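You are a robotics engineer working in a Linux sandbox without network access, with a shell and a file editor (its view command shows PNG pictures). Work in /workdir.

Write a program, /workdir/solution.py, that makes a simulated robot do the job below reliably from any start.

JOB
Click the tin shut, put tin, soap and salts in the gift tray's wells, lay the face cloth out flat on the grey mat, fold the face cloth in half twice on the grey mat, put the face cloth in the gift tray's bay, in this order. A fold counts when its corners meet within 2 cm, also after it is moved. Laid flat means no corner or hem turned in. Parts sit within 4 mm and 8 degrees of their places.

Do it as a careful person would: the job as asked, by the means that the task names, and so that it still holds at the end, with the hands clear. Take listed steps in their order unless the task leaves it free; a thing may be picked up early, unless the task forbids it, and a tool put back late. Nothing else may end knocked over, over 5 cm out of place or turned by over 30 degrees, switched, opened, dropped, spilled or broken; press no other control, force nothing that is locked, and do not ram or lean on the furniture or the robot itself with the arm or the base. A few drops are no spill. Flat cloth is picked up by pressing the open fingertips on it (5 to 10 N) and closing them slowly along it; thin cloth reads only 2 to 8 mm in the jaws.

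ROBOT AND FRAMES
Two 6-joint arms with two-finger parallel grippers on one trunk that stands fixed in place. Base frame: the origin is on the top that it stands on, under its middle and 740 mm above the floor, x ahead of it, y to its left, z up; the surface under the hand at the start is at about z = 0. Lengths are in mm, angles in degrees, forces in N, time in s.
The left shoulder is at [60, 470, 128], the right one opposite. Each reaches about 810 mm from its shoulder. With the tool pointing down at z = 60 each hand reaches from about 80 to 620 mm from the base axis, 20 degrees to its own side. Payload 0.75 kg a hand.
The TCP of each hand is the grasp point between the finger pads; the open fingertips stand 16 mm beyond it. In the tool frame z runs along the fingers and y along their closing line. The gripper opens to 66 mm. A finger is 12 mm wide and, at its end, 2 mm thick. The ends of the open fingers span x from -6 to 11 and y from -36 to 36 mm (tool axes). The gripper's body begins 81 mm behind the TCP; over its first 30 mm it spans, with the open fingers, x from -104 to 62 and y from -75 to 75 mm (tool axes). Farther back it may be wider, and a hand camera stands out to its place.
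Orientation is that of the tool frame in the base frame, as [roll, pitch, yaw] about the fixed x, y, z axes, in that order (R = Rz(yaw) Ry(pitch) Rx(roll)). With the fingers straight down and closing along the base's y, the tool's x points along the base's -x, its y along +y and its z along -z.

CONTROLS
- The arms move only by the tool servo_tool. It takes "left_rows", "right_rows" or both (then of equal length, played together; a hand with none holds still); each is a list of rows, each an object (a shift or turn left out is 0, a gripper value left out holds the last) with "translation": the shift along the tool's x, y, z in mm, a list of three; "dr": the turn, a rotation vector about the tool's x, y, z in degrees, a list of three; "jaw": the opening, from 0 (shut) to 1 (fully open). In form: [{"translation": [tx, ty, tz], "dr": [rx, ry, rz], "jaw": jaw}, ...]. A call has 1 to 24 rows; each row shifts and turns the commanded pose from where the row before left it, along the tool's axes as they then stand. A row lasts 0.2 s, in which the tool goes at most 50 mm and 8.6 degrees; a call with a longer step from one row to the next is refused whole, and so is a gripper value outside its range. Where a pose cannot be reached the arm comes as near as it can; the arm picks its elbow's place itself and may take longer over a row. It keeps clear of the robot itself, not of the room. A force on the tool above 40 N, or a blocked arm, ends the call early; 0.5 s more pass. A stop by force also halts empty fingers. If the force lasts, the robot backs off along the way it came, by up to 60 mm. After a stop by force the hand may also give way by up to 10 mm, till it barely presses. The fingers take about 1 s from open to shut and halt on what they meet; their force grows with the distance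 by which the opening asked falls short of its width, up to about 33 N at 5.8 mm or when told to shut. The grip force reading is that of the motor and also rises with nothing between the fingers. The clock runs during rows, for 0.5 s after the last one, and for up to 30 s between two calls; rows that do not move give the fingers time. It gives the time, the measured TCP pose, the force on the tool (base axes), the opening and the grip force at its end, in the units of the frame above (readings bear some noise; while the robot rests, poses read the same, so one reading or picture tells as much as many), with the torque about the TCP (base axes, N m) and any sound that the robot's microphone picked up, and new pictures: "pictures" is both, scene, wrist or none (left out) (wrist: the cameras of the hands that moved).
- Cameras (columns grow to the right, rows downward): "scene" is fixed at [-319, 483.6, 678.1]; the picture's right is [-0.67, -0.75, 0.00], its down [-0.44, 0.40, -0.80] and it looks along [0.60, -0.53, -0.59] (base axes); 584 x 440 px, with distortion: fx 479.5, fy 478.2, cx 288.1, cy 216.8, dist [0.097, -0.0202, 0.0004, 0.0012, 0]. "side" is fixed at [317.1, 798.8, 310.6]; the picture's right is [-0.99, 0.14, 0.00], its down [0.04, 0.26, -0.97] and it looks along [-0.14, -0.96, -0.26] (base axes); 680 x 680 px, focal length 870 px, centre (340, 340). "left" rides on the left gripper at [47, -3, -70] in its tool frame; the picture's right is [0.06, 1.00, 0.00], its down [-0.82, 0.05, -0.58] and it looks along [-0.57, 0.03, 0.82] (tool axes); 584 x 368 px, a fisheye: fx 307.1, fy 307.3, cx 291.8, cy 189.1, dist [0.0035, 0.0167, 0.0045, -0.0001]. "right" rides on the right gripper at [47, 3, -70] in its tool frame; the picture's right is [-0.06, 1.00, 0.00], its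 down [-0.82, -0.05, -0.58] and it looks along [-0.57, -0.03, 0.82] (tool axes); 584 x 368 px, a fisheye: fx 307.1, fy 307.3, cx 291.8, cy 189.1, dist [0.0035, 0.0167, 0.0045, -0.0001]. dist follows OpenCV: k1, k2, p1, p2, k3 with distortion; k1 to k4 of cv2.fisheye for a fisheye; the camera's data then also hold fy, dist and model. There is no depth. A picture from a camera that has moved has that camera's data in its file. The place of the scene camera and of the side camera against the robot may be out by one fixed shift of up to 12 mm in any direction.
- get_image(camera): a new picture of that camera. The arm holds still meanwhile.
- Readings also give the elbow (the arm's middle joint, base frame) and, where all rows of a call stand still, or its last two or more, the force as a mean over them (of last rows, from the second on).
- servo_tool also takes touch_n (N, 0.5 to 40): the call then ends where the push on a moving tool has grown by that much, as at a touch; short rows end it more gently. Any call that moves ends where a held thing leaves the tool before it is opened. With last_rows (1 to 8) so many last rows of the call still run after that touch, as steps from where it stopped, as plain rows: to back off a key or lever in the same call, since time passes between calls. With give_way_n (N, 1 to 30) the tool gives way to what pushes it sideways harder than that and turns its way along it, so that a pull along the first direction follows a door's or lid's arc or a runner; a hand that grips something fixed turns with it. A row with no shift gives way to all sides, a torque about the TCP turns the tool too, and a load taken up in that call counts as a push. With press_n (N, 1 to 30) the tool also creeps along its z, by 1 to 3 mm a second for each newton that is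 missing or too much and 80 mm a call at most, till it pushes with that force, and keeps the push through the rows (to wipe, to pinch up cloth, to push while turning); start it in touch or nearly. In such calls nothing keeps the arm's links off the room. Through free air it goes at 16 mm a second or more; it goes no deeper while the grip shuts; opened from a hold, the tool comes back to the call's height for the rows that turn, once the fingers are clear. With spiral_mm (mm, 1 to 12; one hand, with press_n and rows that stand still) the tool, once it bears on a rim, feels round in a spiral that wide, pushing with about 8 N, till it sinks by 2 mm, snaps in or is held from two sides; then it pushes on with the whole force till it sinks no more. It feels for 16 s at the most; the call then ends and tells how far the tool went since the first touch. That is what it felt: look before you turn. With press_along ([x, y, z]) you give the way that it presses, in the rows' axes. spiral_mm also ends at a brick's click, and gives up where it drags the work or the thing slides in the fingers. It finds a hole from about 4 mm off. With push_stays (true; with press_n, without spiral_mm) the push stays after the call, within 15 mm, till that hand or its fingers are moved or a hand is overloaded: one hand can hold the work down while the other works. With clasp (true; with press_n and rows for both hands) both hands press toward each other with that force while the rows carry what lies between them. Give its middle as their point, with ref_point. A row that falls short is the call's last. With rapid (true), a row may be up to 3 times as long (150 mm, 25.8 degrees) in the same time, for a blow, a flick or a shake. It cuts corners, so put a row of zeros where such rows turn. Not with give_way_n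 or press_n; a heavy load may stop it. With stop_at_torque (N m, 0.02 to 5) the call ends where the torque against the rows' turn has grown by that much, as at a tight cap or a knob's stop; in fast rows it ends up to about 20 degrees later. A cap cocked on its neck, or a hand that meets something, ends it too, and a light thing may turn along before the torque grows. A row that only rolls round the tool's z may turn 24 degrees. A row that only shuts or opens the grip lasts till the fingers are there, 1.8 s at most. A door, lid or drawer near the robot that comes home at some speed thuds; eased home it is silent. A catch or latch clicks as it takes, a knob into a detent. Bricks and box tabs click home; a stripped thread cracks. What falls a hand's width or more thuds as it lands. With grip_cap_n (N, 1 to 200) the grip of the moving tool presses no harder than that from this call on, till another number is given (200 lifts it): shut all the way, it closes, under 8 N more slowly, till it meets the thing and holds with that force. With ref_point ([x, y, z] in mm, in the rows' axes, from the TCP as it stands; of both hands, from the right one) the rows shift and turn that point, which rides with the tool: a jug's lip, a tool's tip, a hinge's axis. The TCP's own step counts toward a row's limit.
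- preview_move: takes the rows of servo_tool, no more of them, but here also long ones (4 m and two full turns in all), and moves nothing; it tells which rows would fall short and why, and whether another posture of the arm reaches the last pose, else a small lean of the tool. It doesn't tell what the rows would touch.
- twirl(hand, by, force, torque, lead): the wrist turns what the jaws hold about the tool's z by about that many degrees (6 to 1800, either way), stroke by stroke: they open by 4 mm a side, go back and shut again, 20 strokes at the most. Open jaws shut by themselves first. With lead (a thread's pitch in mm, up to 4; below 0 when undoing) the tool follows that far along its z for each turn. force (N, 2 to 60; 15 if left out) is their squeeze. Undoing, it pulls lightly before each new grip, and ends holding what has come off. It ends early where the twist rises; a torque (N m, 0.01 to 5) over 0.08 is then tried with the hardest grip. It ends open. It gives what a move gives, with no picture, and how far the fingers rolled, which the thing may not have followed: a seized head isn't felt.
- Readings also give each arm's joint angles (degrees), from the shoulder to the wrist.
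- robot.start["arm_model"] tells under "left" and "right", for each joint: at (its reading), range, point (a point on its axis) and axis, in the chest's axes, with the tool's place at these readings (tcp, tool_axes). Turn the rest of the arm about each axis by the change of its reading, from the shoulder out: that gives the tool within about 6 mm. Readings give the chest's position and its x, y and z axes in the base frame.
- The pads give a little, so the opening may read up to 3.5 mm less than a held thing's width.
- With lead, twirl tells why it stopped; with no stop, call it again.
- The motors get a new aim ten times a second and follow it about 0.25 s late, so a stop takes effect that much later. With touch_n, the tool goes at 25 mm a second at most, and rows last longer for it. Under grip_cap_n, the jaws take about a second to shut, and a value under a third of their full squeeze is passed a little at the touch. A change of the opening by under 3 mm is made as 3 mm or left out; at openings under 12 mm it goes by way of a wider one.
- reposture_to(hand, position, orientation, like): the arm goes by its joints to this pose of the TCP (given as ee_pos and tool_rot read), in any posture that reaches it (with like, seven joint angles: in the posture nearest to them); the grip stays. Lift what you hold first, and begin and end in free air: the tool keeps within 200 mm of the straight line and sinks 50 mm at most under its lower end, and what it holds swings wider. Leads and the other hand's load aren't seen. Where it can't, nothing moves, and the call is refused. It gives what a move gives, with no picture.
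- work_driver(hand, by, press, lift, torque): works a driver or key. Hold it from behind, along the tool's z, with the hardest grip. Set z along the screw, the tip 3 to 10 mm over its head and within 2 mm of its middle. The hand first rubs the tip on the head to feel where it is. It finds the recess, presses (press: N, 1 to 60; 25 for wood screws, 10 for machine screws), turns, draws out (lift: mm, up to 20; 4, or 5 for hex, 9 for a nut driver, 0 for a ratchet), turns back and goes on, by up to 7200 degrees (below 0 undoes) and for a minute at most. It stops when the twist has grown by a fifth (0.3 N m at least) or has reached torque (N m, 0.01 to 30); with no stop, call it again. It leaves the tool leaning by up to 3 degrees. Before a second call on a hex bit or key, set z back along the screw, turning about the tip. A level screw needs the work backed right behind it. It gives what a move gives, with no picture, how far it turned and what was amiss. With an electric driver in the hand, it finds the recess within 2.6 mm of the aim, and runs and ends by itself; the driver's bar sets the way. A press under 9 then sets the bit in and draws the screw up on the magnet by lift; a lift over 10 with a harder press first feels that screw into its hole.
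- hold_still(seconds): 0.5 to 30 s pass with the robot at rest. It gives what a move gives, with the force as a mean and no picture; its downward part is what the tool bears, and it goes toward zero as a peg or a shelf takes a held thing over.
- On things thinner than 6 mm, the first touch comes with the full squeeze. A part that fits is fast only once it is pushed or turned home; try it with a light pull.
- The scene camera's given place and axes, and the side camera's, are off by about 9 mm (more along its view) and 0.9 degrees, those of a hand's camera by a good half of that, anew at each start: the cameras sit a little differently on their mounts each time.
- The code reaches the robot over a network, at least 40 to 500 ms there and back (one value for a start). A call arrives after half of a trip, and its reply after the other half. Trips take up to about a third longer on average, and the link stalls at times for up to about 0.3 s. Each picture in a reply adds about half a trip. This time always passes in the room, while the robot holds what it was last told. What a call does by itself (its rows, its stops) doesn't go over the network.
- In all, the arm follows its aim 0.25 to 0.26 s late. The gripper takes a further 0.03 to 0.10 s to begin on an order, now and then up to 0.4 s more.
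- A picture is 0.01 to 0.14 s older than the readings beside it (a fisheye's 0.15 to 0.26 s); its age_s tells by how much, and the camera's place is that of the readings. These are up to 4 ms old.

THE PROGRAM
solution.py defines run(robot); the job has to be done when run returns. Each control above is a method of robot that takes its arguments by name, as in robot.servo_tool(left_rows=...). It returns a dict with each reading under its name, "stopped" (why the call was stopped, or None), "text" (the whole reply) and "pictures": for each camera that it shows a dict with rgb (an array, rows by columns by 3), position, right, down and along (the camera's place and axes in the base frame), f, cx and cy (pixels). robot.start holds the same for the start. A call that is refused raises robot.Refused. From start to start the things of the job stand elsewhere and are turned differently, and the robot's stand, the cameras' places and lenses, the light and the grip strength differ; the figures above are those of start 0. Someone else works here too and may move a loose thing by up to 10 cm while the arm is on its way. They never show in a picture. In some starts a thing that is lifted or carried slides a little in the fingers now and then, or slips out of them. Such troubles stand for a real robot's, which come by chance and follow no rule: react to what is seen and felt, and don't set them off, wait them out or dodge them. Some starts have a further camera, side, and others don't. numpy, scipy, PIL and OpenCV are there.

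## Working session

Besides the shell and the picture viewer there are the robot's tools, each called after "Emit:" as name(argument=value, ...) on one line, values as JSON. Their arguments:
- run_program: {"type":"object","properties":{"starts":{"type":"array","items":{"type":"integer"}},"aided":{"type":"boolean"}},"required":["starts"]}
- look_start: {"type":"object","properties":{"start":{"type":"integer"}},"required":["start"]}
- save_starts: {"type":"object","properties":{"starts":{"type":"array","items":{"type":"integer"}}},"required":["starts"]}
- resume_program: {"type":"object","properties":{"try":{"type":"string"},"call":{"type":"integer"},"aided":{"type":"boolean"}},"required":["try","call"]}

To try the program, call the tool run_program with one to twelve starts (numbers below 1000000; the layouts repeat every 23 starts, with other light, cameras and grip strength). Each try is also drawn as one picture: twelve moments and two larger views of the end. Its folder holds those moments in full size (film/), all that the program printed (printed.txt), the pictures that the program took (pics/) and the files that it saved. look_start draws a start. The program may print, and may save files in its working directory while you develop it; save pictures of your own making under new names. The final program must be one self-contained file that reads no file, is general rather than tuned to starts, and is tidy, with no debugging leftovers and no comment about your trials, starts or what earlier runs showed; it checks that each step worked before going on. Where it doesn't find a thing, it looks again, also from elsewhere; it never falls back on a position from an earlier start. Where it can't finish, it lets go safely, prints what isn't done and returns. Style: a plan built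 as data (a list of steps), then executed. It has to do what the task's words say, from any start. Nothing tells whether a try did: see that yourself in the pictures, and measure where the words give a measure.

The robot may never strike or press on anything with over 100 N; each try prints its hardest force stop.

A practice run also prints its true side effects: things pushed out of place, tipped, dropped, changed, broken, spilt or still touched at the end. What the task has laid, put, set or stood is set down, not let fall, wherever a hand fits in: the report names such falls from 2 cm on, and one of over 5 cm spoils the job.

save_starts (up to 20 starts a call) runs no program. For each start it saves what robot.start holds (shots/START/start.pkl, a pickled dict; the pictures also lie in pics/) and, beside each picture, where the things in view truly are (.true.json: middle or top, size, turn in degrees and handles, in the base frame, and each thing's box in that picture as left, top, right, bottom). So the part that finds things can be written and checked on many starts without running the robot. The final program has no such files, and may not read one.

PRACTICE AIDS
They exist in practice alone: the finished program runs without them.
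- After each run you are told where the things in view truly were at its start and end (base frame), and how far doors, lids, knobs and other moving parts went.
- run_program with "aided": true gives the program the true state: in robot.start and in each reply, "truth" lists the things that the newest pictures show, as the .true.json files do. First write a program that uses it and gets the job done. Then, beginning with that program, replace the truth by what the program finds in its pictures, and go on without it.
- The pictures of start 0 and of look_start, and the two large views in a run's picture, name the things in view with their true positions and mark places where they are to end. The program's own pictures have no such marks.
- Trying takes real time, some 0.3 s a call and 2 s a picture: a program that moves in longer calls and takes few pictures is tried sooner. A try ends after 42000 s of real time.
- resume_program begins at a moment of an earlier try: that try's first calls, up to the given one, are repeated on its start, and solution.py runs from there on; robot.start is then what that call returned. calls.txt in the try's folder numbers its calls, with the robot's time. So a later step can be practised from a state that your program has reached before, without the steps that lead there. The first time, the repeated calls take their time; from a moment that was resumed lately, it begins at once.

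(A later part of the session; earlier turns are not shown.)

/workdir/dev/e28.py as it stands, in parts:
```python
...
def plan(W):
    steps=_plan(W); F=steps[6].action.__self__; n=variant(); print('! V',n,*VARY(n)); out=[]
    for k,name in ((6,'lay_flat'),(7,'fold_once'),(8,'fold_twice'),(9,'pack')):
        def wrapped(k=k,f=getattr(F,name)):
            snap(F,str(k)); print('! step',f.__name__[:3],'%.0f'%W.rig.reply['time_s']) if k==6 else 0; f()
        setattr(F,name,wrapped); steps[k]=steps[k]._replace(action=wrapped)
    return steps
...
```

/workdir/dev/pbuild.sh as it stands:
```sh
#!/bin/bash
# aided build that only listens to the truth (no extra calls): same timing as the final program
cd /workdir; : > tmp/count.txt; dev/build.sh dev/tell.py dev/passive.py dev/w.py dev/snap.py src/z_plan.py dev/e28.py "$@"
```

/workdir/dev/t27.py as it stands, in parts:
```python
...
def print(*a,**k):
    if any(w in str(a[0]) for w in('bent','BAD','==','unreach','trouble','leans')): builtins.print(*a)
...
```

```bash
cd /workdir && cat src/i_folder.py src/z_plan.py
```

```text
# ---------------------------------------------------------------- laying out, folding and packing the cloth

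class Folder:
    """The steps with the face cloth."""

    SKEW, OVER_RIGHT, OVER_LEFT, ASIDE = 7.8, 5.5, -2.5, -3.4
    NEAR_X, LEFT_Y = 150.0, -44.0
    BITE, PRESS = 19, 13
    LIFTING = ((2, 40), (0, 97), (-20, 159), (-45, 212))
    LAYING = ((133, 204), (133, 146), (119, 115), (80, 75), (40, 35), (14, 9), (0, 0))
    TURNING_OUT = [[(28, 112, 33), (80, 68, 34), (128, 26, 44)]]
    SMOOTHING = [[(85, 85, 27), (22, 22, 24)], [(85, 85, 25.5), (22, 22, 22.5)]]

    def __init__(self, world, packer):
        self.world, self.packer, self.hands = world, packer, Hands(world)
        self.left, self.right = world.arms
        self.goal = self.view = None
        self.folds = 0

    # ------------------------------------------------------------ room on the mat

    def tray_edge(self):
        """How far to the right the tray reaches."""
        return carry(self.world.tray, raised(box_corners((0, 0), TRAY_SIZE), 0))[:, 1].min()

    def make_room(self):
        """Choose the cloth's place on the mat, clear of the mast's foot, and slide the tray off it if need be."""
        mat, slack = self.world.mat[:2, 3], (np.array(MAT_SIZE) - CLOTH_SIDE) / 2 - 14
        beside = self.tray_edge() - CLOTH_SIDE / 2 - 18
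        self.goal = np.clip([215, beside if -186 < beside < -150 else -150], mat - slack, mat + slack)
        if norm(self.goal + [-CLOTH_SIDE / 2, CLOTH_SIDE / 2]) < 55:
            self.goal[1] = mat[1] - slack[1]
        lack = self.goal[1] - beside
        if lack > 3:
            self.packer.slide_tray(self.world.tray[:2, 3] + [0, lack + 25])

    # ------------------------------------------------------------ seeing

    def find(self, point=None, height=CLOTH_HEIGHT, scale=1.0, first=None):
        """Look at the cloth where it is expected, else all over the table."""
        spots = [(self.right, self.goal + offset) for offset in ([80, -280], [0, 0], [220, -100], [120, -450])]
        spots += [(self.left, self.world.tray[:2, 3]), (self.left, np.array([400.0, 150.0]))]
        for arm, spot in ([] if point is None else [(first or self.right, point)]) + spots:
            self.view = self.hands.view(arm, spot, height, scale)
            if self.view is not None:
                return self.view
            scale = 1.0
        raise Trouble("the face cloth could not be found")

    def lies_flat(self):
        sheet = self.view.sheet
        print("!  sheet %.2f" % (self.view.area / CLOTH_SIDE ** 2), sheet.sides.round(), "%.1f" % sheet.misfit, self.view.whole, tell(self))  # DEBUG
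        return self.view.open.mean() > 0.93 and sheet.misfit < 13 and np.abs(sheet.sides - CLOTH_SIDE).max() < 12

    def lies_as_strip(self):
        strip = self.view.sheet
        print("!  strip", strip.sides.round(), "%.1f" % strip.misfit)  # DEBUG
        return strip.misfit < 24 and 115 < strip.size[0] < 165 and 260 < strip.size[1] < 310

    def lies_as_square(self):
        square = self.view.sheet
        print("!  square", square.sides.round(), "%.1f" % square.misfit)  # DEBUG
        return square.misfit < 28 and 110 < square.size.min() and square.size.max() < 170

    def lies_in_bay(self):
        outline = carry(inverse(self.world.tray), raised(self.view.outline, 0))
        return np.percentile(outside_box(outline, BAY_CENTRE, BAY_SIZE), 95) < 6

    def next_action(self):
        """Look at the cloth afresh and tell which action its state calls for."""
        self.find(None if self.view is None else self.view.middle, LAYER * 2 ** self.folds - 3)
        if self.folds == 2 and self.lies_in_bay():
            return self.packer.put_tray_back
        if outside_box(carry(inverse(self.world.tray), raised(self.view.middle, 0)), (0, 0), TRAY_SIZE) < 0:
            raise Trouble("the face cloth lies across the gift tray")
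        if self.folds and self.lies_as_square():
            self.folds = 2
            return self.pack
        if self.folds and self.lies_as_strip():
            return self.fold_twice
        return self.lay_flat

    def clean_corners(self):
        corners = [corner for corner in self.view.corners() if corner.flaw < 6]
        print("   corners", [(c.point.round(), round(c.inward), round(float(c.flaw), 1)) for c in corners])  # DEBUG
        return corners

    def left_reaches(self, corner):
        return self.hands.leaned(self.left, stance(corner.inside(24), 0, -90), most=30) is not None

    def overhang(self, sheet):
        return outside_box(carry(inverse(self.world.mat), raised(sheet.corners, 0)), (0, 0), MAT_SIZE).max()

    # ------------------------------------------------------------ laying out

    def draw_out(self):
        """Draw the heap by its best corner to the far left of the mat."""
        end = np.array([425.0, min(max(self.goal[1] + 115, -25), self.tray_edge() - 30)])
        corners = self.clean_corners()
        if corners:
            start = min(corners, key=lambda corner: corner.flaw + norm(corner.point - end) / 40).inside(22)
        else:
            start = self.view.front(unit(end - self.view.middle), 18)
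        self.hands.slide({self.right: (start, end)})
        self.find(end + unit(start - end) * 150)

    def swing_round(self):
        """Draw the corner that is to lie near and left toward its place, which frees the corner next to it."""
        end = np.array([190.0, self.goal[1] + 115])
        start = min(self.clean_corners(), key=lambda corner: norm(corner.point - end)).inside(22)
        print("!  swing", start.round(), end.round())  # DEBUG
        self.hands.slide({self.right: (start, end)})
        self.find(self.goal + [60, -20])

    def near_hem(self):
        """Two neighbouring corners, left and right, by which both hands can draw the cloth to its place."""
        pairs = [(a, b) for a, b in product(self.clean_corners(), repeat=2)
                 if 200 < norm(a.point - b.point) < 295 and 62 < bearing(a.point - b.point) < 150
                 and (self.view.middle - a.point) @ across(b.point - a.point) > 0 and self.left_reaches(a)]
        return min(pairs, default=None,
                   key=lambda pair: pair[0].flaw + pair[1].flaw + abs(bearing(pair[0].point - pair[1].point) - 90) / 3)

    def spread(self, hem):
        """Draw the hem taut and square to the mat, then toward the robot."""
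        starts = [corner.inside(24) for corner in hem]
        ends = np.array([102.0, self.goal[1]]) + [[0, 133], [0, -128]]
        x = max(min(start[0] for start in starts) - 10, ends[0][0])
        self.hands.slide({arm: (start, np.array([x, end[1]]), end)
                          for arm, start, end in zip((self.left, self.right), starts, ends)})
        self.find(self.goal)

    def free_run(self, start, way, most):
        """How far a fingertip can draw the cloth that way before it nears the tray, the robot or the table's ends."""
        for length in range(0, int(most), 5):
            point = start + way * (length + 5)
            if (point[0] > 530 and way[0] > 0 or point[0] < (110 if point[1] > -130 else 40) and way[0] < 0
                    or point[1] > self.tray_edge() - 28 and way[1] > 0 or point[1] < -490 and way[1] < 0
                    or not 175 < norm(point - self.right.base) < 660):
                return length
        return most

    def draw(self, way, length):
        start = self.view.front(way, 18)
        shift = way * self.free_run(start, way, length)
        print("!  draw", start.round(), shift.round())  # DEBUG
        self.hands.slide({self.right: (start, start + shift)})
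        self.find(self.view.middle + shift)

    def move_by(self, shift):
        """Draw the flat cloth by a shift, or by as much of it as there is room for."""
        def gain(way):
            wanted = max(shift @ way, 0)
            return wanted ** 2 - (wanted - min(self.free_run(self.view.front(way, 18), way, wanted), wanted)) ** 2

        way = max((heading(bearing(shift) + more) for more in sorted(range(-60, 61, 15), key=abs)), key=gain)
        self.draw(way, shift @ way + 8)

    def unroll(self):
        """Draw the cloth away from what is turned under, which rolls out behind it."""
        square = self.view.full_square()
        rim = np.vstack([line_edge(a, b, 10)[:, :2] for a, b in zip(square, np.roll(square, -1, 0))] + [square])
        lack = np.maximum(outside_polygon(rim, self.view.outline), 0.1)
        way = -unit(lack ** 2 @ (rim - square.mean(0)))
        length = 2 * lack.max() + 90
        short = length - self.free_run(self.view.front(way, 18), way, length)
        if short > 30:
            self.draw(-way, short)
        self.draw(way, length)

    def lay_flat(self):
        self.folds = 0
        self.find()
        for share in (0.8, 0.45, 0.45, 0.35):
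            if self.view.area > share * CLOTH_SIDE ** 2:
                return self.smooth()
            self.draw_out()
        raise DeadEnd("the face cloth would not open")

    def smooth(self):
        spread, areas = False, []
        for attempt in range(8):
            areas.append(self.view.area / CLOTH_SIDE ** 2)
            if attempt >= 4 and areas[-1] < min(areas[-4] + 0.04, 0.7):
                raise DeadEnd("the face cloth would not open")
            if self.lies_flat():
                sheet = self.view.sheet
                shift, askew = self.goal - sheet.middle, abs(bearing(sheet.ahead))
                print("!  place", shift.round(), round(askew), round(self.overhang(sheet)))  # DEBUG
                if askew < 11 and np.all(np.abs(shift) < [32, 22]) and self.overhang(sheet) < 3 * attempt + 2:
                    return
                if askew < 7:
                    self.move_by(shift)
                elif shift[0] < -45 and self.left_reaches(sheet.corner(2)):
                    self.spread((sheet.corner(2), sheet.corner(3)))
                else:
                    self.move_by(shift + [90, 0])
            elif self.near_hem() and not spread:
                self.spread(self.near_hem())
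                spread = True
            elif attempt == 0 and self.clean_corners():
                self.swing_round()
            else:
                self.unroll()
        raise Trouble("the face cloth would not lie flat")

    # ------------------------------------------------------------ folding

    def fold_once(self):
        """Turn the far hem over toward the robot, askew by what the second fold will take back."""
        sheet = self.view.sheet
        far_right, far_left, near_left, near_right = sheet.corners
        side = unit(near_left - near_right)
        way, twist = across(side), math.degrees((self.OVER_LEFT - self.OVER_RIGHT) / CLOTH_SIDE)
        draw, leftward = self.NEAR_X - min(near_left[0], near_right[0]) - Hem.DRAG, sheet.middle[1] + 146
        bias = side * (self.SKEW + 0.025 * leftward) - way * (0.06 * leftward + 0.035 * (draw - 36))
        hems = [Hem(arm, corners, lying, 25, 1, bias + way * over, twist) for arm, corners, lying, over in (
            (self.left, (far_left, far_right), (near_left, near_right), self.OVER_LEFT),
            (self.right, (far_right, far_left), (near_right, near_left), self.OVER_RIGHT))]
        self.hands.turn_over(hems, draw)
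        self.folds = 1
        self.find(hems[0].lying - side * 140 - way * 70, 2 * LAYER - 3, 0.8)
        if not self.lies_as_strip():
            raise Trouble("the first fold's corners do not meet")

    def line_up(self):
        """Draw the strip to the right, where the hand that folds it has room to lean clear of the mast and the tray."""
        strip = self.view.sheet
        left_y = max(self.LEFT_Y, self.world.mat[1, 3] - MAT_SIZE[1] / 2 + 205)
        shift = np.array([0, left_y - strip.corners[1:3, 1].mean()])
        if shift[1] < -16:
            start = self.view.front(unit(shift), 30)
            self.hands.slide({self.right: (start, start + shift)}, height=2 * LAYER + 3)
            self.find(strip.middle + shift, 2 * LAYER - 3, 0.8)
            print("!  lined", shift.round(), (self.view.middle - strip.middle).round(), tell(self))  # DEBUG
            if not self.lies_as_strip():
                raise Trouble("the first fold has come apart")

    def fold_twice(self):
        """Turn the strip's right end over onto its left end, so that the first fold comes to lie on itself."""
        self.line_up()
        strip = self.view.sheet
        far_right, far_left, near_left, near_right = strip.corners
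        aside = self.ASIDE + np.clip(strip.sides[1] - strip.sides[3], -8, 8)
        hem = Hem(self.right, (near_right, far_right), (near_left, far_left), 50, 2, strip.ahead * aside,
                  length=strip.size[1])
        self.hands.turn_over([hem], min(near_left[1] + 70 - self.tray_edge(), near_right[1] + 335, 50))
        self.folds = 2
        self.hands.wipe(hem)
        self.find(hem.lying + (hem.along - hem.way) * 70, 3 * LAYER, 0.65)
        if not self.lies_as_square():
            raise Trouble("the second fold's corners do not meet")

    def stroke_top(self, lines, lean=0):
        """Stroke the folded cloth along lines that are given from its open corner, and look at it again."""
        square, lines = self.view.sheet, np.array(lines)
        self.hands.stroke(self.right, np.dstack([square.from_open_corner(lines[..., :2]), lines[..., 2]]), lean)
        self.find(square.middle, 3 * LAYER, 0.65)
        if not self.lies_as_square():
            raise Trouble("the second fold has come apart")

    def neaten(self):
        """Turn out a corner that is rolled back, then stroke the top layer's slack toward the open corner."""
        for _ in range(3):
            if not self.view.dog_eared():
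                return self.stroke_top(self.SMOOTHING)
            self.stroke_top(self.TURNING_OUT, 25)
        raise Trouble("a corner of the face cloth stays rolled back")

    # ------------------------------------------------------------ packing

    def corner_grip(self, square):
        """A pose that pinches an open edge beside the four corners, and the way from there into the cloth."""
        corner, arm = square.corners[2], self.left
        legs = unit(square.corners[[1, 3]] - corner)
        for side, tilt, flip in product((1, 0), sorted(range(-28, 29, 4), key=abs), (0, 180)):
            along, inward = legs[side], legs[1 - side]
            point = corner + along * 31 + inward * self.BITE
            pose = swung(stance(point, 0, arm.facing(point, bearing(along) + flip), along * tilt), inward * 13)
            if all(self.hands.fits(arm, shifted(pose, up=up)) for up in (0, 60)):
                return pose, inward
        raise Trouble("the folded face cloth is out of reach")

    def way_into_bay(self, grip, diagonal, middle):
        """A path that lays the hanging cloth along a diagonal of the bay; `middle` is from the grip."""
        tray, choices = self.world.tray, []
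        for quarter in range(4):
            spin = bearing(tray[:, 0]) + 45 + 90 * quarter - bearing(diagonal)
            turned = turn([0, 0, spin])[:2, :2]
            point = carry(tray, raised(BAY_CENTRE, 0))[:2] - turned @ middle
            end = stance(point, BAY_FLOOR + 13, self.left.facing(point, grip[3] + spin), turned @ grip[4:])
            wished = [shifted(end, turned @ diagonal * run, rise) for run, rise in self.LAYING]
            path = [self.hands.leaned(self.left, pose, most=21) for pose in wished]
            if all(pose is not None for pose in path):
                choices.append((abs(end[3] - grip[3]) + 8 * norm(np.subtract(path, wished)[:, 4:]).max(), path))
        if not choices:
            raise Trouble("the bay is out of reach")
        return min(choices, key=lambda choice: choice[0])[1]

    def pack(self):
        """Take the folded cloth by its four corners, so that they stay together, and lay it in the bay."""
        hands, arm, square = self.hands, self.left, self.view.sheet
        self.packer.find_tray()
        corner, diagonal = square.corners[2], unit(square.middle - square.corners[2])
        grip, inward = self.corner_grip(square)
        path = self.way_into_bay(grip, diagonal, square.middle - grip[:2] - inward * 15)
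        self.world.park(self.right)
        self.world.travel(arm, shifted(grip, up=60), jaw=FULL_GAP, rest=2, pictures="wrist")
        seen = hands.close_view(arm, 2.5 * LAYER).corner_near(corner, unit(square.corners[[1, 3]] - corner) * 70)
        print("!  stack", grip.round(), None if seen is None else (seen - corner).round(1), uv(self, across(square.ahead), seen))  # DEBUG
        if seen is None:
            raise Trouble("the folded face cloth is not where it was")
        grip = shifted(grip, seen - corner)
        hands.pinch({arm: grip}, 4, 14, self.PRESS, FULL_GAP)
        print("!  took", arm.gap, (arm.pose() - grip)[:3].round(), tell(self))  # DEBUG
        hands.carry({arm: [hands.reach(arm, shifted(grip, diagonal * run, rise)) for run, rise in self.LIFTING]}, 90)
        print("!  hang", arm.gap, tell(self), path[0].round(), path[-1].round())  # DEBUG
        self.world.travel(arm, path[0], height=212, speed=120)
        hands.carry({arm: path[1:]}, 90)
        print("!  laid", arm.gap, tell(self))  # DEBUG
        hands.rig.stay([arm], 5, jaw=FULL_GAP)
        hands.rise([arm])
        T = turn([0, 0, path[-1][3] - grip[3]])[:2, :2]  # DEBUG
        print("!  free", tell(self, T @ across(square.ahead)))  # DEBUG
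        self.find(carry(self.world.tray, raised(BAY_CENTRE, 0))[:2], BAY_FLOOR + 3 * LAYER, 0.65, arm)
        print("!  bay", tell(self, T @ across(square.ahead)), (carry(inverse(self.world.tray), raised(self.view.middle, 0))[:2] - BAY_CENTRE).round())  # DEBUG
        if not self.lies_in_bay():
            raise Trouble("the face cloth does not lie in the bay")

    def inspect(self):
        if not self.lies_as_square():
            self.find(self.view.middle, BAY_FLOOR + 3 * LAYER, 0.8, self.left)
            if not self.lies_as_square():
                raise Trouble("the face cloth's corners have come apart")


# ---------------------------------------------------------------- the plan

Step = namedtuple("Step", "name action mend", defaults=[None])
MOST_MENDS = 4
UNREADABLE = (ValueError, ArithmeticError, IndexError, cv2.error)  # raised by a picture with too little in it


def plan(world):
    """The steps in their order. After a trouble, a step's `mend` tells which action to go on from."""
    packer = Packer(world)
    folder = Folder(world, packer)
    return [
        Step("find the gift tray and the grey mat", world.survey),
        Step("click the tin shut", packer.shut_tin),
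        Step("put the tin in its well", partial(packer.fill_well, SHUT_TIN)),
        Step("put the soap in its well", partial(packer.fill_well, SOAP)),
        Step("put the salts in their well", partial(packer.fill_well, SALTS)),
        Step("make room on the mat", folder.make_room),
        Step("lay the face cloth out flat", folder.lay_flat, folder.next_action),
        Step("fold the face cloth in half", folder.fold_once, folder.next_action),
        Step("fold the face cloth in half again", folder.fold_twice, folder.next_action),
        Step("smooth the folded face cloth", folder.neaten, folder.next_action),
        Step("put the face cloth in the bay", folder.pack, folder.next_action),
        Step("have the gift tray where it stood", packer.put_tray_back),
        Step("have the face cloth still folded", folder.inspect),
    ]


def clear_hands(world):
    """Set down whatever is held, let go, and take both hands up and away."""
    rig = world.rig
    for arm in world.arms:
        if arm.gap > 2 and arm.grip > 2:
            rig.go(arm, shifted(arm.goal, up=min(8 - arm.goal[2], 0)), touch_n=12)
            rig.stay([arm], 3, jaw=min(arm.gap + 30, FULL_GAP))
        if arm.goal[2] < 90:
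            rig.go(arm, world.within_reach(arm, shifted(arm.goal, up=95 - arm.goal[2])), speed=100)
    for arm in world.arms[::-1]:
        world.travel(arm, world.rest_pose(arm))


def run(robot):
    world = World(Rig(robot))
    steps = plan(world)
    index, mends, troubled = 0, 0, False
    while index < len(steps):
        try:
            if troubled:
                index = [step.action for step in steps].index(steps[index].mend())
            steps[index].action()
            index, troubled = index + 1, False
        except (Trouble, robot.Refused, *UNREADABLE) as trouble:
            print("! could not " + steps[index].name + ":", trouble)
            clear_hands(world)
            mends, troubled = mends + 1, True
            if steps[index].mend is None or mends > MOST_MENDS or isinstance(trouble, DeadEnd):
                print("! not done:", "; ".join(step.name for step in steps[index:]))
                return
    clear_hands(world)
```

```bash
cd /workdir && cat src/h_hands.py; cat dev/snap.py dev/passive.py dev/tell.py dev/t48.py dev/build.sh
```

```text
# ---------------------------------------------------------------- cloth moves

class Hem:
    """One hand's part in a fold. It takes the hem `inset` from a corner, one finger beyond the hem, and turns it
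    over till that corner lies `bias` off the lying one. Both come with their neighbours along their hems."""

    DEPTH, GAP, DRAG, RISE, LEAN, OPEN = 46.0, 60.0, 25.0, 85.0, 45, 40.0
    FLAP, EDGE, SKIM = {1: (0.2, 53.0), 2: (0.15, 39.0)}, {1: 3.0, 2: 15.0}, 3.0

    def __init__(self, arm, corners, lying, inset, layers, bias=(0.0, 0.0), twist=0.0, length=CLOTH_SIDE):
        self.arm, self.inset, self.layers, self.bias, self.length = arm, inset, layers, bias, length
        self.corner, self.along = corners[0], unit(corners[1] - corners[0])
        self.lying, self.lying_along = lying[0], unit(lying[1] - lying[0])
        self.side = np.sign(across(self.along) @ (self.lying - self.corner))
        self.way = across(self.along) * self.side
        self.twist = twist + wrap(bearing(self.lying_along) - bearing(self.along))
        self.tilt = self.end_tilt = self.lean = 0.0
        self.taut = None

    def upright(self):
        point = self.corner + self.along * self.inset + self.way * (self.DEPTH - self.GAP / 2)
        yaw = bearing(self.along if self.layers == 1 else -self.along)
        return stance(point, 0, self.arm.facing(point, yaw), self.along * self.tilt)

    def grip(self, height=0.0):
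        """The pose for the pinch, leaning so that one finger meets the cloth as the other meets the mat."""
        back = -self.along * height * math.tan(math.radians(self.tilt))
        return swung(shifted(self.upright(), back, height), self.way * (2 + 2.5 * self.layers))

    def drawn(self, draw):
        return shifted(self.upright(), -self.way * draw, LAYER * self.layers + 6)

    def follow(self, corner):
        """Take the lying corner where it is seen. A strip that one hand draws has swung about that hand."""
        if self.layers > 1:
            swing = (self.lying - corner) @ self.along / ((corner - self.taut[:2]) @ self.way)
            self.twist += self.side * math.degrees(swing)
        self.lying = corner

    def end(self):
        """Where to let go. The flap in the jaws grows with what the taut cloth lacks of its length."""
        flap = np.polyval(self.FLAP[self.layers], self.length - (self.lying - self.taut[:2]) @ self.way)
        along = heading(bearing(self.along) + self.twist)
        point = self.lying + self.bias + along * self.inset - across(along) * self.side * flap
        height = LAYER * (self.layers + 1) + self.OPEN / 2 * math.sin(math.radians(self.lean))
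        return stance(point, height, self.taut[3] + self.twist, along * self.end_tilt)

    def arc(self, tenths):
        """Poses along the way over. At the top the fingers keep out of the camera's line to the lying corner;
        then they come to lean so that the flap falls forward."""
        end, aside = self.end(), -self.along * (4 + self.end_tilt / 2) * (self.layers > 1)
        return [swung(self.taut + (end - self.taut) * (1 - math.cos(angle)) / 2
                      + np.r_[0, 0, self.RISE, 0, aside] * math.sin(angle),
                      -self.way * self.lean * np.clip(angle - math.pi / 2, 0, 1))
                for angle in np.multiply(tenths, math.pi / 10)]

    def release(self):
        """The poses by which the open fingers draw out from under the flap."""
        end = self.arc([10])[0]
        out = end - np.r_[50 * tool_frame(end)[:3, 2], 0, 0, 0]
        return [out, swung(shifted(out, up=30), self.way * self.lean)]

    def wipe(self):
        """The poses by which shut fingertips sweep over the flap, just above it, to push out what stands in a ridge."""
        along, end = heading(bearing(self.along) + self.twist), self.end()
        point = self.lying + self.bias + along * 25
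        return [np.r_[point - across(along) * self.side * back, 2 * LAYER * self.layers + up, end[3:]]
                for back, up in ((85, 35), (85, self.SKIM + 5), (80, self.SKIM), (10, self.SKIM), (10, 40))]

    def trial(self, changes):
        other = copy.copy(self)
        vars(other).update(changes)
        return other

    def first_poses(self, draw):
        return [shifted(self.drawn(draw), up=35), self.drawn(draw), self.grip(), self.grip(60)]

    def last_poses(self):
        return self.release() + self.arc((10, 9, 8, 6, 4, 2)) + self.wipe()[::3] * (self.layers > 1)

    def after(self, draw):
        """The hem as it should be after that draw."""
        return self.trial({"taut": self.drawn(draw), "lying": self.lying - self.way * (draw + self.DRAG)})


class Hands:
    """The ways of looking at, sliding, pinching and laying cloth."""

    VIEWS = ((470, 150, -20), (520, -150, -20), (520, 90, -20), (540, -90, -20), (540, 0, -20))
    LEAST_GAP = {1: 2.5, 2: 5.2, 4: 7.5}  # by the number of layers in the jaws
    STARTS = [{"tilt": tilt} for tilt in sorted(range(-36, 37, 4), key=abs)]
    ENDS = [{"lean": lean, "end_tilt": tilt}
            for lean in range(Hem.LEAN, -1, -5) for tilt in sorted(range(-24, 25, 4), key=abs)]

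    def __init__(self, world):
        self.world, self.rig = world, world.rig
        self.left, self.right = world.arms

    def glance(self, arm, point, distance, twist, tilt, height):
        """The cloth in two pictures from one pose, the fingers open and shut, each filling in the other."""
        self.world.park(self.left if arm is self.right else self.right)
        camera = self.world.look(arm, point, distance, twist, tilt, 25)
        if camera is None:
            return None
        self.rig.stay([arm], 6, jaw=0, pictures="wrist")
        shut = self.world.camera(arm)
        darker = cv2.GaussianBlur(brightness(camera.rgb) - brightness(shut.rgb), (0, 0), 1.5) > 30
        hidden = ndimage.binary_dilation(ndimage.binary_opening(darker, iterations=2), iterations=4)
        shut.rgb = np.where(hidden[..., None], camera.rgb, shut.rgb)
        return ClothView(shut, height)

    def view(self, arm, point, height=CLOTH_HEIGHT, scale=1.0):
        """The most complete view that can be had of the cloth near a point; None if it does not show."""
        best = None
        for distance, twist, tilt in self.VIEWS:
            view = self.glance(arm, point, distance * scale, twist, tilt, height)
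            if view is None or view.area < 3000:
                if best is None and view is not None:
                    return None
                continue
            print("   view", view.middle, "area %.2f" % (view.area / CLOTH_SIDE ** 2), "open %.2f" % view.open.mean())  # DEBUG
            best = view if best is None or view.open.mean() > best.open.mean() else best
            if view.whole:
                break
            point = view.middle
        return best

    def fits(self, arm, pose, room=20):
        return self.world.headroom(pose) > 0.3 * room and self.world.can_stand(arm, pose, room)

    def leaned(self, arm, pose, axis=None, most=45):
        """The pose with the least added lean that suits the arm, along `axis` if given; None if there is none."""
        ways = [heading(arm.outward(pose) + more) for more in (0, 45, -45, 90, -90, 135, -135, 180)]
        for lean in range(0, most + 1, 3):
            for way in (ways if axis is None else [axis, -axis])[:None if lean else 1]:
                candidate = pose + np.r_[0, 0, 0, 0, way * lean]
                if self.fits(arm, candidate):
                    return candidate
        return None

    def reach(self, arm, pose, axis=None):
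        found = self.leaned(arm, pose, axis)
        if found is None:
            print("! unreachable", arm.side, pose)  # DEBUG
            raise Trouble("the face cloth is out of the " + arm.side + " hand's reach")
        return found

    def come_down(self, poses, gap, height):
        """Bring the fingertips from above to `height` over their poses."""
        if len(poses) == 1:
            self.world.park(self.left if self.right in poses else self.right)
        return all(self.world.travel(arm, self.reach(arm, shifted(pose, up=60)), jaw=gap, rest=0)
                   for arm, pose in sorted(poses.items(), key=lambda item: item[0] is self.left)) and all(
            self.rig.move({arm: [shifted(pose, up=up)] for arm, pose in poses.items()}, speed=70, rest=0)
            for up in (height + 8, height))

    def rise(self, arms):
        paths = {}
        for arm in arms:
            above = shifted(arm.goal, up=50)
            suited = self.leaned(arm, above) if self.fits(arm, arm.goal) else None
            paths[arm] = [above if suited is None else suited]
        self.rig.move(paths, speed=120, rest=0)

    def slide(self, strokes, force=4.0, height=9):
        """Press shut fingertips on the cloth and draw it along; `strokes` gives each arm's line of points."""
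        for apart in (8, 16, 24, 32):
            paths = {}
            for arm, points in strokes.items():
                side = 1 if arm is self.right else -1
                poses = [stance(point, 0, 90 * side, (-6, apart * side)) if len(strokes) > 1
                         else stance(point, 0, arm.outward(np.mean(points, 0))) for point in points]
                paths[arm] = np.array([self.reach(arm, pose) for pose in poses])
            if len(paths) == 1 or min(room_between(*poses) for poses in zip(*paths.values())) > 15:
                break
        else:
            raise Trouble("the hands have no room side by side")
        if self.come_down({arm: path[0] for arm, path in paths.items()}, 0, height):
            run = np.r_[0, np.cumsum(np.max([norm(np.diff(path[:, :2], axis=0)) for path in paths.values()], 0) + 1)]
            marks = np.r_[np.linspace(0, run[-1], int(np.clip(run[-1] / 18, 3, 16)) + 1)[1:], run[-1]]
            self.rig.play({arm: [None] * 7 + [shifted(np.array([np.interp(mark, run, values) for values in path.T]),
                                                      up=height) for mark in marks]
                           for arm, path in paths.items()}, press_n=force)
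        self.rise(strokes)

    def stroke(self, arm, lines, lean=0):
        """Pass shut fingertips along each line of points in space, without pressing."""
        for line in lines:
            way = unit(line[-1, :2] - line[0, :2])
            poses = [self.reach(arm, stance(point, point[2], arm.outward(line[0]), way * lean)) for point in line]
            self.world.travel(arm, shifted(poses[0], up=30), height=line[0, 2] + 30, jaw=0, rest=0)
            if self.rig.lower(arm, poses[0], (8, 0), rest=0):
                self.rig.go(arm, *poses[1:], speed=45)
            self.rise([arm])
            print("!  stroked", tell(self, getattr(self, "way", None)), trueC(self)[2, :2].round())  # DEBUG

    def pinch(self, grips, layers, height, force, gap):
        """Press the open fingertips down from `height` over their poses and close them slowly on all the layers."""
        down = np.mean([-tool_frame(pose)[2, :3] for pose in grips.values()], 0)
        if all(self.rig.move({arm: [shifted(pose, up=up)] for arm, pose in grips.items()}, speed=70, rest=0)
               for up in (height + 9, height)):
            for still in (7, 3, 3):
                gaps = {arm: min(arm.gap, gap) * np.r_[np.ones(still), 2 / 3, 1 / 3, 0] for arm in grips}
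                if self.rig.stay(grips, still + 4, jaw=gaps, press_n=force, press_along=unit(down).tolist()):
                    break
        if not self.holds(grips, layers):
            raise Trouble("the face cloth was not caught in all its layers")

    def holds(self, arms, layers=1):
        return all(self.LEAST_GAP[layers] < arm.gap < 30 and arm.grip > 2 for arm in arms)

    def carry(self, paths, speed, **options):
        arrived = self.rig.move(paths, speed=speed, **options)
        if not self.holds(paths):
            raise Trouble("the face cloth slipped from the fingers")
        if not arrived:
            raise Trouble("the hand was held up on its way with the face cloth")

    def suit(self, hems, options, poses):
        """Give each hem one of the earliest options whose poses suit its arm and keep the hands apart."""
        fitting = []
        for hem in hems:
            trials = ((rank, option, poses(hem.trial(option))) for rank, option in enumerate(options))
            suited = (trial for trial in trials if all(self.fits(hem.arm, pose) for pose in trial[2]))
            fitting.append(list(islice(suited, 6)))
        for choice in sorted(product(*fitting), key=lambda choice: sum(rank ** 2 for rank, _, _ in choice)):
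            if len(hems) == 1 or min(map(room_between, choice[0][2], choice[1][2])) > 35:
                for hem, (_, option, _) in zip(hems, choice):
                    vars(hem).update(option)
                return True
        return False

    def lay_out_moves(self, hems, draw):
        """Tilt the hands as little, and lean them at the end as far, as may be; the draw, cut short if need be."""
        for draw in np.r_[np.arange(draw, 10, -12), 10]:
            if (self.suit(hems, self.STARTS, lambda hem: hem.first_poses(draw))
                    and self.suit(hems, self.ENDS, lambda hem: hem.after(draw).last_poses())):
                return draw
        raise Trouble("there is no room to fold the face cloth")

    def close_view(self, arm, height):
        """The cloth in the newest picture, from close by; what is dark beyond and between the fingertips is shadow."""
        camera = self.world.camera(arm)
        tips = camera.pixels(carry(arm.true_tool(), TIP + np.outer([-1, 1], [0, arm.gap / 2, 0])))
        rows, columns = np.indices(camera.rgb.shape[:2])
        between = np.abs(columns - tips[:, 0].mean()) < np.ptp(tips[:, 0]) / 2 - 15
        return ClothView(camera, height, between | (rows < tips[:, 1].min() - 20))

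    def sight_corner(self, hem, corner, legs):
        found = self.close_view(hem.arm, Hem.EDGE[hem.layers]).corner_near(corner, legs)
        print("!  corner", None if found is None else (found - corner).round(1))  # DEBUG
        return found

    def aim(self, hems):
        """From the top of the arc, see where the lying corners are; a cloth that has swung round lands askew."""
        seen = [self.sight_corner(hem, hem.lying, (hem.lying_along * 90, -hem.way * 70)) for hem in hems]
        if all(corner is not None for corner in seen):
            swing = (seen[0] - hems[0].lying - seen[-1] + hems[-1].lying) @ hems[0].way
            for hem in hems:
                hem.bias = hem.bias - hems[0].along * 0.36 * np.clip(swing, -14, 14)
        for hem, corner in zip(hems, seen):
            if corner is not None:
                hem.follow(corner)
        if not all(self.fits(hem.arm, pose, 8) for hem in hems for pose in hem.last_poses()):
            self.suit(hems, self.ENDS, Hem.last_poses)
            print("!  resuit", [(h.lean, h.end_tilt) for h in hems])  # DEBUG

    def turn_over(self, hems, draw):
        """Pinch the hems, draw the cloth taut, carry them over onto the lying corners and let the flaps fall."""
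        rig, arms, layers = self.rig, [hem.arm for hem in hems], hems[0].layers
        draw = self.lay_out_moves(hems, draw)
        print("!  plan", round(draw), [(h.tilt, h.lean, h.end_tilt) for h in hems], uv(self, hems[0].way, hems[0].lying))  # DEBUG
        if self.left not in arms:
            self.world.park(self.left)
        for hem in hems[::-1]:
            self.world.travel(hem.arm, hem.grip(60), jaw=Hem.GAP, rest=0)
        rig.move({hem.arm: [hem.grip(45)] for hem in hems}, speed=70, rest=2, pictures="wrist")
        for hem in hems:
            hem.corner = self.sight_corner(hem, hem.corner, (hem.along * 90, hem.way * 60))
            if hem.corner is None:
                raise Trouble("the face cloth is not where it was")
        self.pinch({hem.arm: hem.grip() for hem in hems}, layers, LAYER * layers + 3, 6, Hem.GAP)
        print("!  took", [arm.gap for arm in arms], [(hem.arm.pose() - hem.grip())[:3].round() for hem in hems], uv(self, hems[0].way, hems[0].lying))  # DEBUG
        closer = (hems[-1].grip() - hems[0].grip() - arms[-1].pose() + arms[0].pose())[:2] @ hems[0].along
        for hem in hems:
            hem.inset += closer / 2
        self.carry({hem.arm: [hem.drawn(3), hem.drawn(draw)] for hem in hems}, 70)
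        for hem in hems:
            hem.taut = np.r_[hem.arm.pose()[:3], hem.arm.goal[3:]]
            hem.lying = hem.lying - hem.way * (draw + Hem.DRAG)
        print("!  taut", [hem.taut[:3].round(1) for hem in hems], uv(self, hems[0].way, hems[0].lying))  # DEBUG
        self.carry({hem.arm: hem.arc(range(1, 6)) for hem in hems}, 90, rest=2, pictures="wrist")
        self.aim(hems)
        print("!  apex", ["%.1f" % (hem.length - (hem.lying - hem.taut[:2]) @ hem.way) for hem in hems], uv(self, hems[0].way, hems[0].lying))  # DEBUG
        self.carry({hem.arm: hem.arc(range(6, 10)) for hem in hems}, 80, rest=0)
        self.carry({hem.arm: hem.arc([10]) for hem in hems}, 60)
        print("!  down", [(arm.pose() - arm.goal)[:3].round() for arm in arms], uv(self, hems[0].way, hems[0].lying))  # DEBUG
        rig.stay(arms, 3, jaw=Hem.OPEN)
        print("!  open", uv(self, hems[0].way, hems[0].lying))  # DEBUG
        rig.move({hem.arm: hem.release() for hem in hems}, speed=70, rest=2, pictures="wrist")
        print("!  done", uv(self, hems[0].way, hems[0].lying), tell(self, hems[0].way))  # DEBUG

    def wipe(self, hem):
        poses = hem.wipe()
        self.rig.go(hem.arm, *poses[:2], speed=80, jaw=0)
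        self.rig.go(hem.arm, *poses[2:4], speed=50)
        self.rig.go(hem.arm, poses[4], speed=80, rest=4, jaw=FULL_GAP, pictures="wrist")
        print("!  wiped", uv(self, hem.way, hem.lying), tell(self, hem.way))  # DEBUG

def snap(F,tag):
    import pickle
    W,P=F.world,F.packer; names={TRAY:'TRAY',MAT:'MAT',LID:'LID',TIN:'TIN',SHUT_TIN:'SHUT_TIN',SOAP:'SOAP',SALTS:'SALTS'}
    pickle.dump(dict(n=W.rig.robot.n,arms=[a.__dict__ for a in W.arms],W={names[k]:v for k,v in W.places.items()},P={names[k]:v for k,v in P.places.items()},
        seated=[names[k] for k in P.seated],F={k:v for k,v in F.__dict__.items() if v is None or isinstance(v,(np.ndarray,float,int))},
        view=None if F.view is None else {k:v for k,v in F.view.__dict__.items() if k!='camera'}),open('snap_%s.pkl'%tag,'wb'))
    print('   snap',tag,W.rig.robot.n)
def restore(robot,run,s,tag):
    import pickle
    d=pickle.load(open('/workdir/runs/%03d_start%d/snap_%s.pkl'%(run,s,tag),'rb')); rig=Rig.__new__(Rig); rig.robot,rig.reply,rig.snaps=robot,robot.start,0
    rig.left,rig.right=Arm.__new__(Arm),Arm.__new__(Arm)
    for a,x in zip((rig.left,rig.right),d['arms']): a.__dict__=x; a.update(robot.start)
    W=World(rig); g=globals(); W.places={g[k]:v for k,v in d['W'].items()}; P=Packer(W); P.places={g[k]:v for k,v in d['P'].items()}; P.seated={g[k] for k in d['seated']}
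    F=Folder(W,P); F.__dict__.update(d['F'])
    if d['view']: F.view=ClothView.__new__(ClothView); F.view.__dict__=d['view']
    return F

def corners_now(rig,cam=None):
    return getattr(rig.robot,'_cloth',None)

def corners_now(rig,cam='side'):
    r=rig.robot
    o=r.get_image(camera=cam if cam in r.start['pictures'] else 'scene'); t=truth(o,'face cloth')
    if t is None: t=truth(r.get_image(camera='scene'),'face cloth')
    return t
def tell(F,way=None):
    t=corners_now(F.world.rig)
    if t is None: return 'unseen'
    C=np.array(t['own_corners']); print('   cloth',C.astype(int).tolist(),t['lies_open'],t['top_z'])
    D=norm(C[:,None,:2]-C[None,:,:2]); o=t['lies_open']
    if D.max()<120:
        a=np.array([0,1.]) if way is None else way; Q=(C[:,:2]-C[:,:2].mean(0))@np.array([a,-across(a)]).T
        return '<4:%.0f al%s ac%s z%s top%.0f>'%(D.max(),Q[:,0].round().astype(int),Q[:,1].round().astype(int),C[:,2].astype(int),t['top_z'])
    if max(D[1,2],D[0,3])<60: return '<2: %s %s>'%((C[2]-C[1]).astype(int),(C[3]-C[0]).astype(int))
    return '<%.2f %s>'%(o,norm(C-np.roll(C,-1,0)).round().astype(int))
import sys,re,glob,numpy as np
np.set_printoptions(suppress=True,linewidth=200,precision=1)
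def q(l): return np.array([[int(x) for x in m] for m in re.findall(r'(-?\d+),(-?\d+),(-?\d+)',l)[:4]],float)
def four(l):
    m=re.search(r'<4:(\d+) al\[(.*?)\] ac\[(.*?)\] z\[(.*?)\]',l)
    return None if not m else (int(m[1]),np.array([m[k].split() for k in(2,3,4)],float).T)
f=lambda v:' '.join('%3.0f'%x for x in np.ravel(v))
def desc(Q): return '%s |%s |%s'%(f((Q[0]-Q[1])[:2]),f((Q[2]-Q[3])[:2]),f((Q[:2].mean(0)-Q[2:].mean(0))[:2]))
import os; TAGS=os.environ.get('T','bay').split(',')
print('start variant         | fold1 R(s,x) L(s,x) | max c0-c1 | c2-c3 | mov-lie  z0 || bay max ...'); R=[]
for run in sys.argv[1:]:
  for d in sorted(glob.glob('/workdir/runs/%03d_*'%int(run)),key=lambda d:int(d.split('start')[1])):
    T=[l[1:].strip() for l in open(d+'/trace.txt') if l.startswith('!')]; g=lambda t:[l for l in T if l.startswith(t)]
    row='%3s %-16s'%(d.split('start')[1],' '.join(g('V')[0].split()[2:]) if g('V') else '')
    D=[l for l in g('done') if not four(l)]
    if D: Q=q(D[-1]); a,b=Q[1]-Q[0],Q[2]-Q[3]; row+='|'+f([a[1],a[0],b[1],b[0]])
    else: row+='|'+' '*15
    for tag in (g('wiped') or g('done'),*(g(t) for t in TAGS)):
        if tag and four(tag[-1]): m,Q=four(tag[-1]); row+=' ||%3d: %s z%2d'%(m,desc(Q),Q[0,2])
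    print(row,*g('trouble'),*g('could'))
#!/bin/bash
# usage: build.sh [experiment file]   (with logging wrapper)
cd /workdir
if [ -n "$1" ]; then cat src/[a-y]_*.py dev/cals.py "$@" dev/logwrap.py > solution.py; else cat src/[a-z]_*.py dev/logwrap.py > solution.py; fi
python3 -c "import ast;ast.parse(open('solution.py').read())"
```

```bash
cd /workdir && sed -i "s/(8,'fold_twice'),(9,'pack'))/(8,'fold_twice'),(9,'neaten'),(10,'pack'))/" dev/e28.py && cat dev/e28.py && dev/pbuild.sh && cat dev/w.py | head -30 && cat dev/logwrap.py && python3 -c "
print([(s,s%23) for s in range(712,760)])"
```

```text
_plan=plan
def plan(W):
    steps=_plan(W); F=steps[6].action.__self__; n=variant(); print('! V',n,*VARY(n)); out=[]
    for k,name in ((6,'lay_flat'),(7,'fold_once'),(8,'fold_twice'),(9,'neaten'),(10,'pack')):
        def wrapped(k=k,f=getattr(F,name)):
            snap(F,str(k)); print('! step',f.__name__[:3],'%.0f'%W.rig.reply['time_s']) if k==6 else 0; f()
        setattr(F,name,wrapped); steps[k]=steps[k]._replace(action=wrapped)
    return steps
VARY=lambda n:()
ECHO=0

def trueC(F):
    t=corners_now(F.world.rig); return np.array(t['own_corners'],float) if t else np.zeros((4,3))
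def uv(F,way,o=None):
    C=trueC(F); Q=(C[:,:2]-(C[:,:2].mean(0) if o is None else o))@np.array([way,-across(way)]).T
    print('   true',C.astype(int).tolist(),'way',np.round(way,4).tolist(),'o',None if o is None else np.round(o,1).tolist())
    return ' '.join('%d,%d,%d'%(round(a),round(b),round(z)) for (a,b),z in zip(Q,C[:,2]))
def variant():
    import fcntl
    with open('/workdir/tmp/count.txt','a+') as f:
        fcntl.flock(f,fcntl.LOCK_EX); f.seek(0); n=len(f.read()); f.write('x')
    return n


import pickle as _pickle, time as _time
np.set_printoptions(suppress=True, linewidth=200, precision=1)
class _Log:
    def __init__(s, robot):
        s._cloth = None; s._r = robot; s.start = robot.start; s.Refused = robot.Refused; s.n = 0
        s.f = open('log.pkl', 'wb'); s.t0 = _time.time(); s.note(dict(name='start', kw={}, out=robot.start))
    def note(s, rec):
        _pickle.dump(rec, s.f); s.f.flush()
    def __getattr__(s, name):
        def call(**kw):
            out = getattr(s._r, name)(**kw); s.n += 1; s._last = out; s._cloth = truth(out, 'face cloth') or s._cloth
            s.note(dict(name=name, kw=kw, out=out, wall=_time.time() - s.t0))
            if name != 'preview_move' and 'time_s' in out:
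                line = '#%d t%.1f w%.0f' % (s.n, out['time_s'], _time.time() - s.t0)
                for h in ('left', 'right'):
                    if h + '_rows' in kw:
                        line += ' %s %s F%s g%.1f/%.0f' % (h[0].upper(), np.array(out[h + '_ee_pos']), np.array(out[h + '_ft_force']).round(0), out[h + '_finger_gap'], out[h + '_grasp_force'])
                extra = [l for l in out['text'].split('\n') if l and not l.startswith(('time_s', 'left_', 'right_', 'chest', 'left joints', 'right joints'))]
                print(line, list(out.get('pictures') or {}) or '', ' | '.join(extra)[:260], flush=True)
            else:
                print('#%d' % s.n, name, kw.get('camera', ''), flush=True)
            return out
        return call
def truth(reply, name):
    return next((t for t in reply.get('truth', []) if t['name'] == name), None)
_run = run
def run(robot):
    import sys, traceback
    real = sys.stdout; sys.stdout = open('trace.txt', 'w', buffering=1); log = _Log(robot)
    try:
        return _run(log)
    except BaseException:
        traceback.print_exc(file=sys.stdout); raise
    finally:
        sys.stdout.close(); sys.stdout = real
        print('wall %.0f s' % (_time.time() - log.t0), '|', ' / '.join(l.strip() for l in open('trace.txt') if l.startswith('!'))[:int(globals().get("ECHO",1500))])
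[(712, 22), (713, 0), (714, 1), (715, 2), (716, 3), (717, 4), (718, 5), (719, 6), (720, 7), (721, 8), (722, 9), (723, 10), (724, 11), (725, 12), (726, 13), (727, 14), (728, 15), (729, 16), (730, 17), (731, 18), (732, 19), (733, 20), (734, 21), (735, 22), (736, 0), (737, 1), (738, 2), (739, 3), (740, 4), (741, 5), (742, 6), (743, 7), (744, 8), (745, 9), (746, 10), (747, 11), (748, 12), (749, 13), (750, 14), (751, 15), (752, 16), (753, 17), (754, 18), (755, 19), (756, 20), (757, 21), (758, 22), (759, 0)]
```

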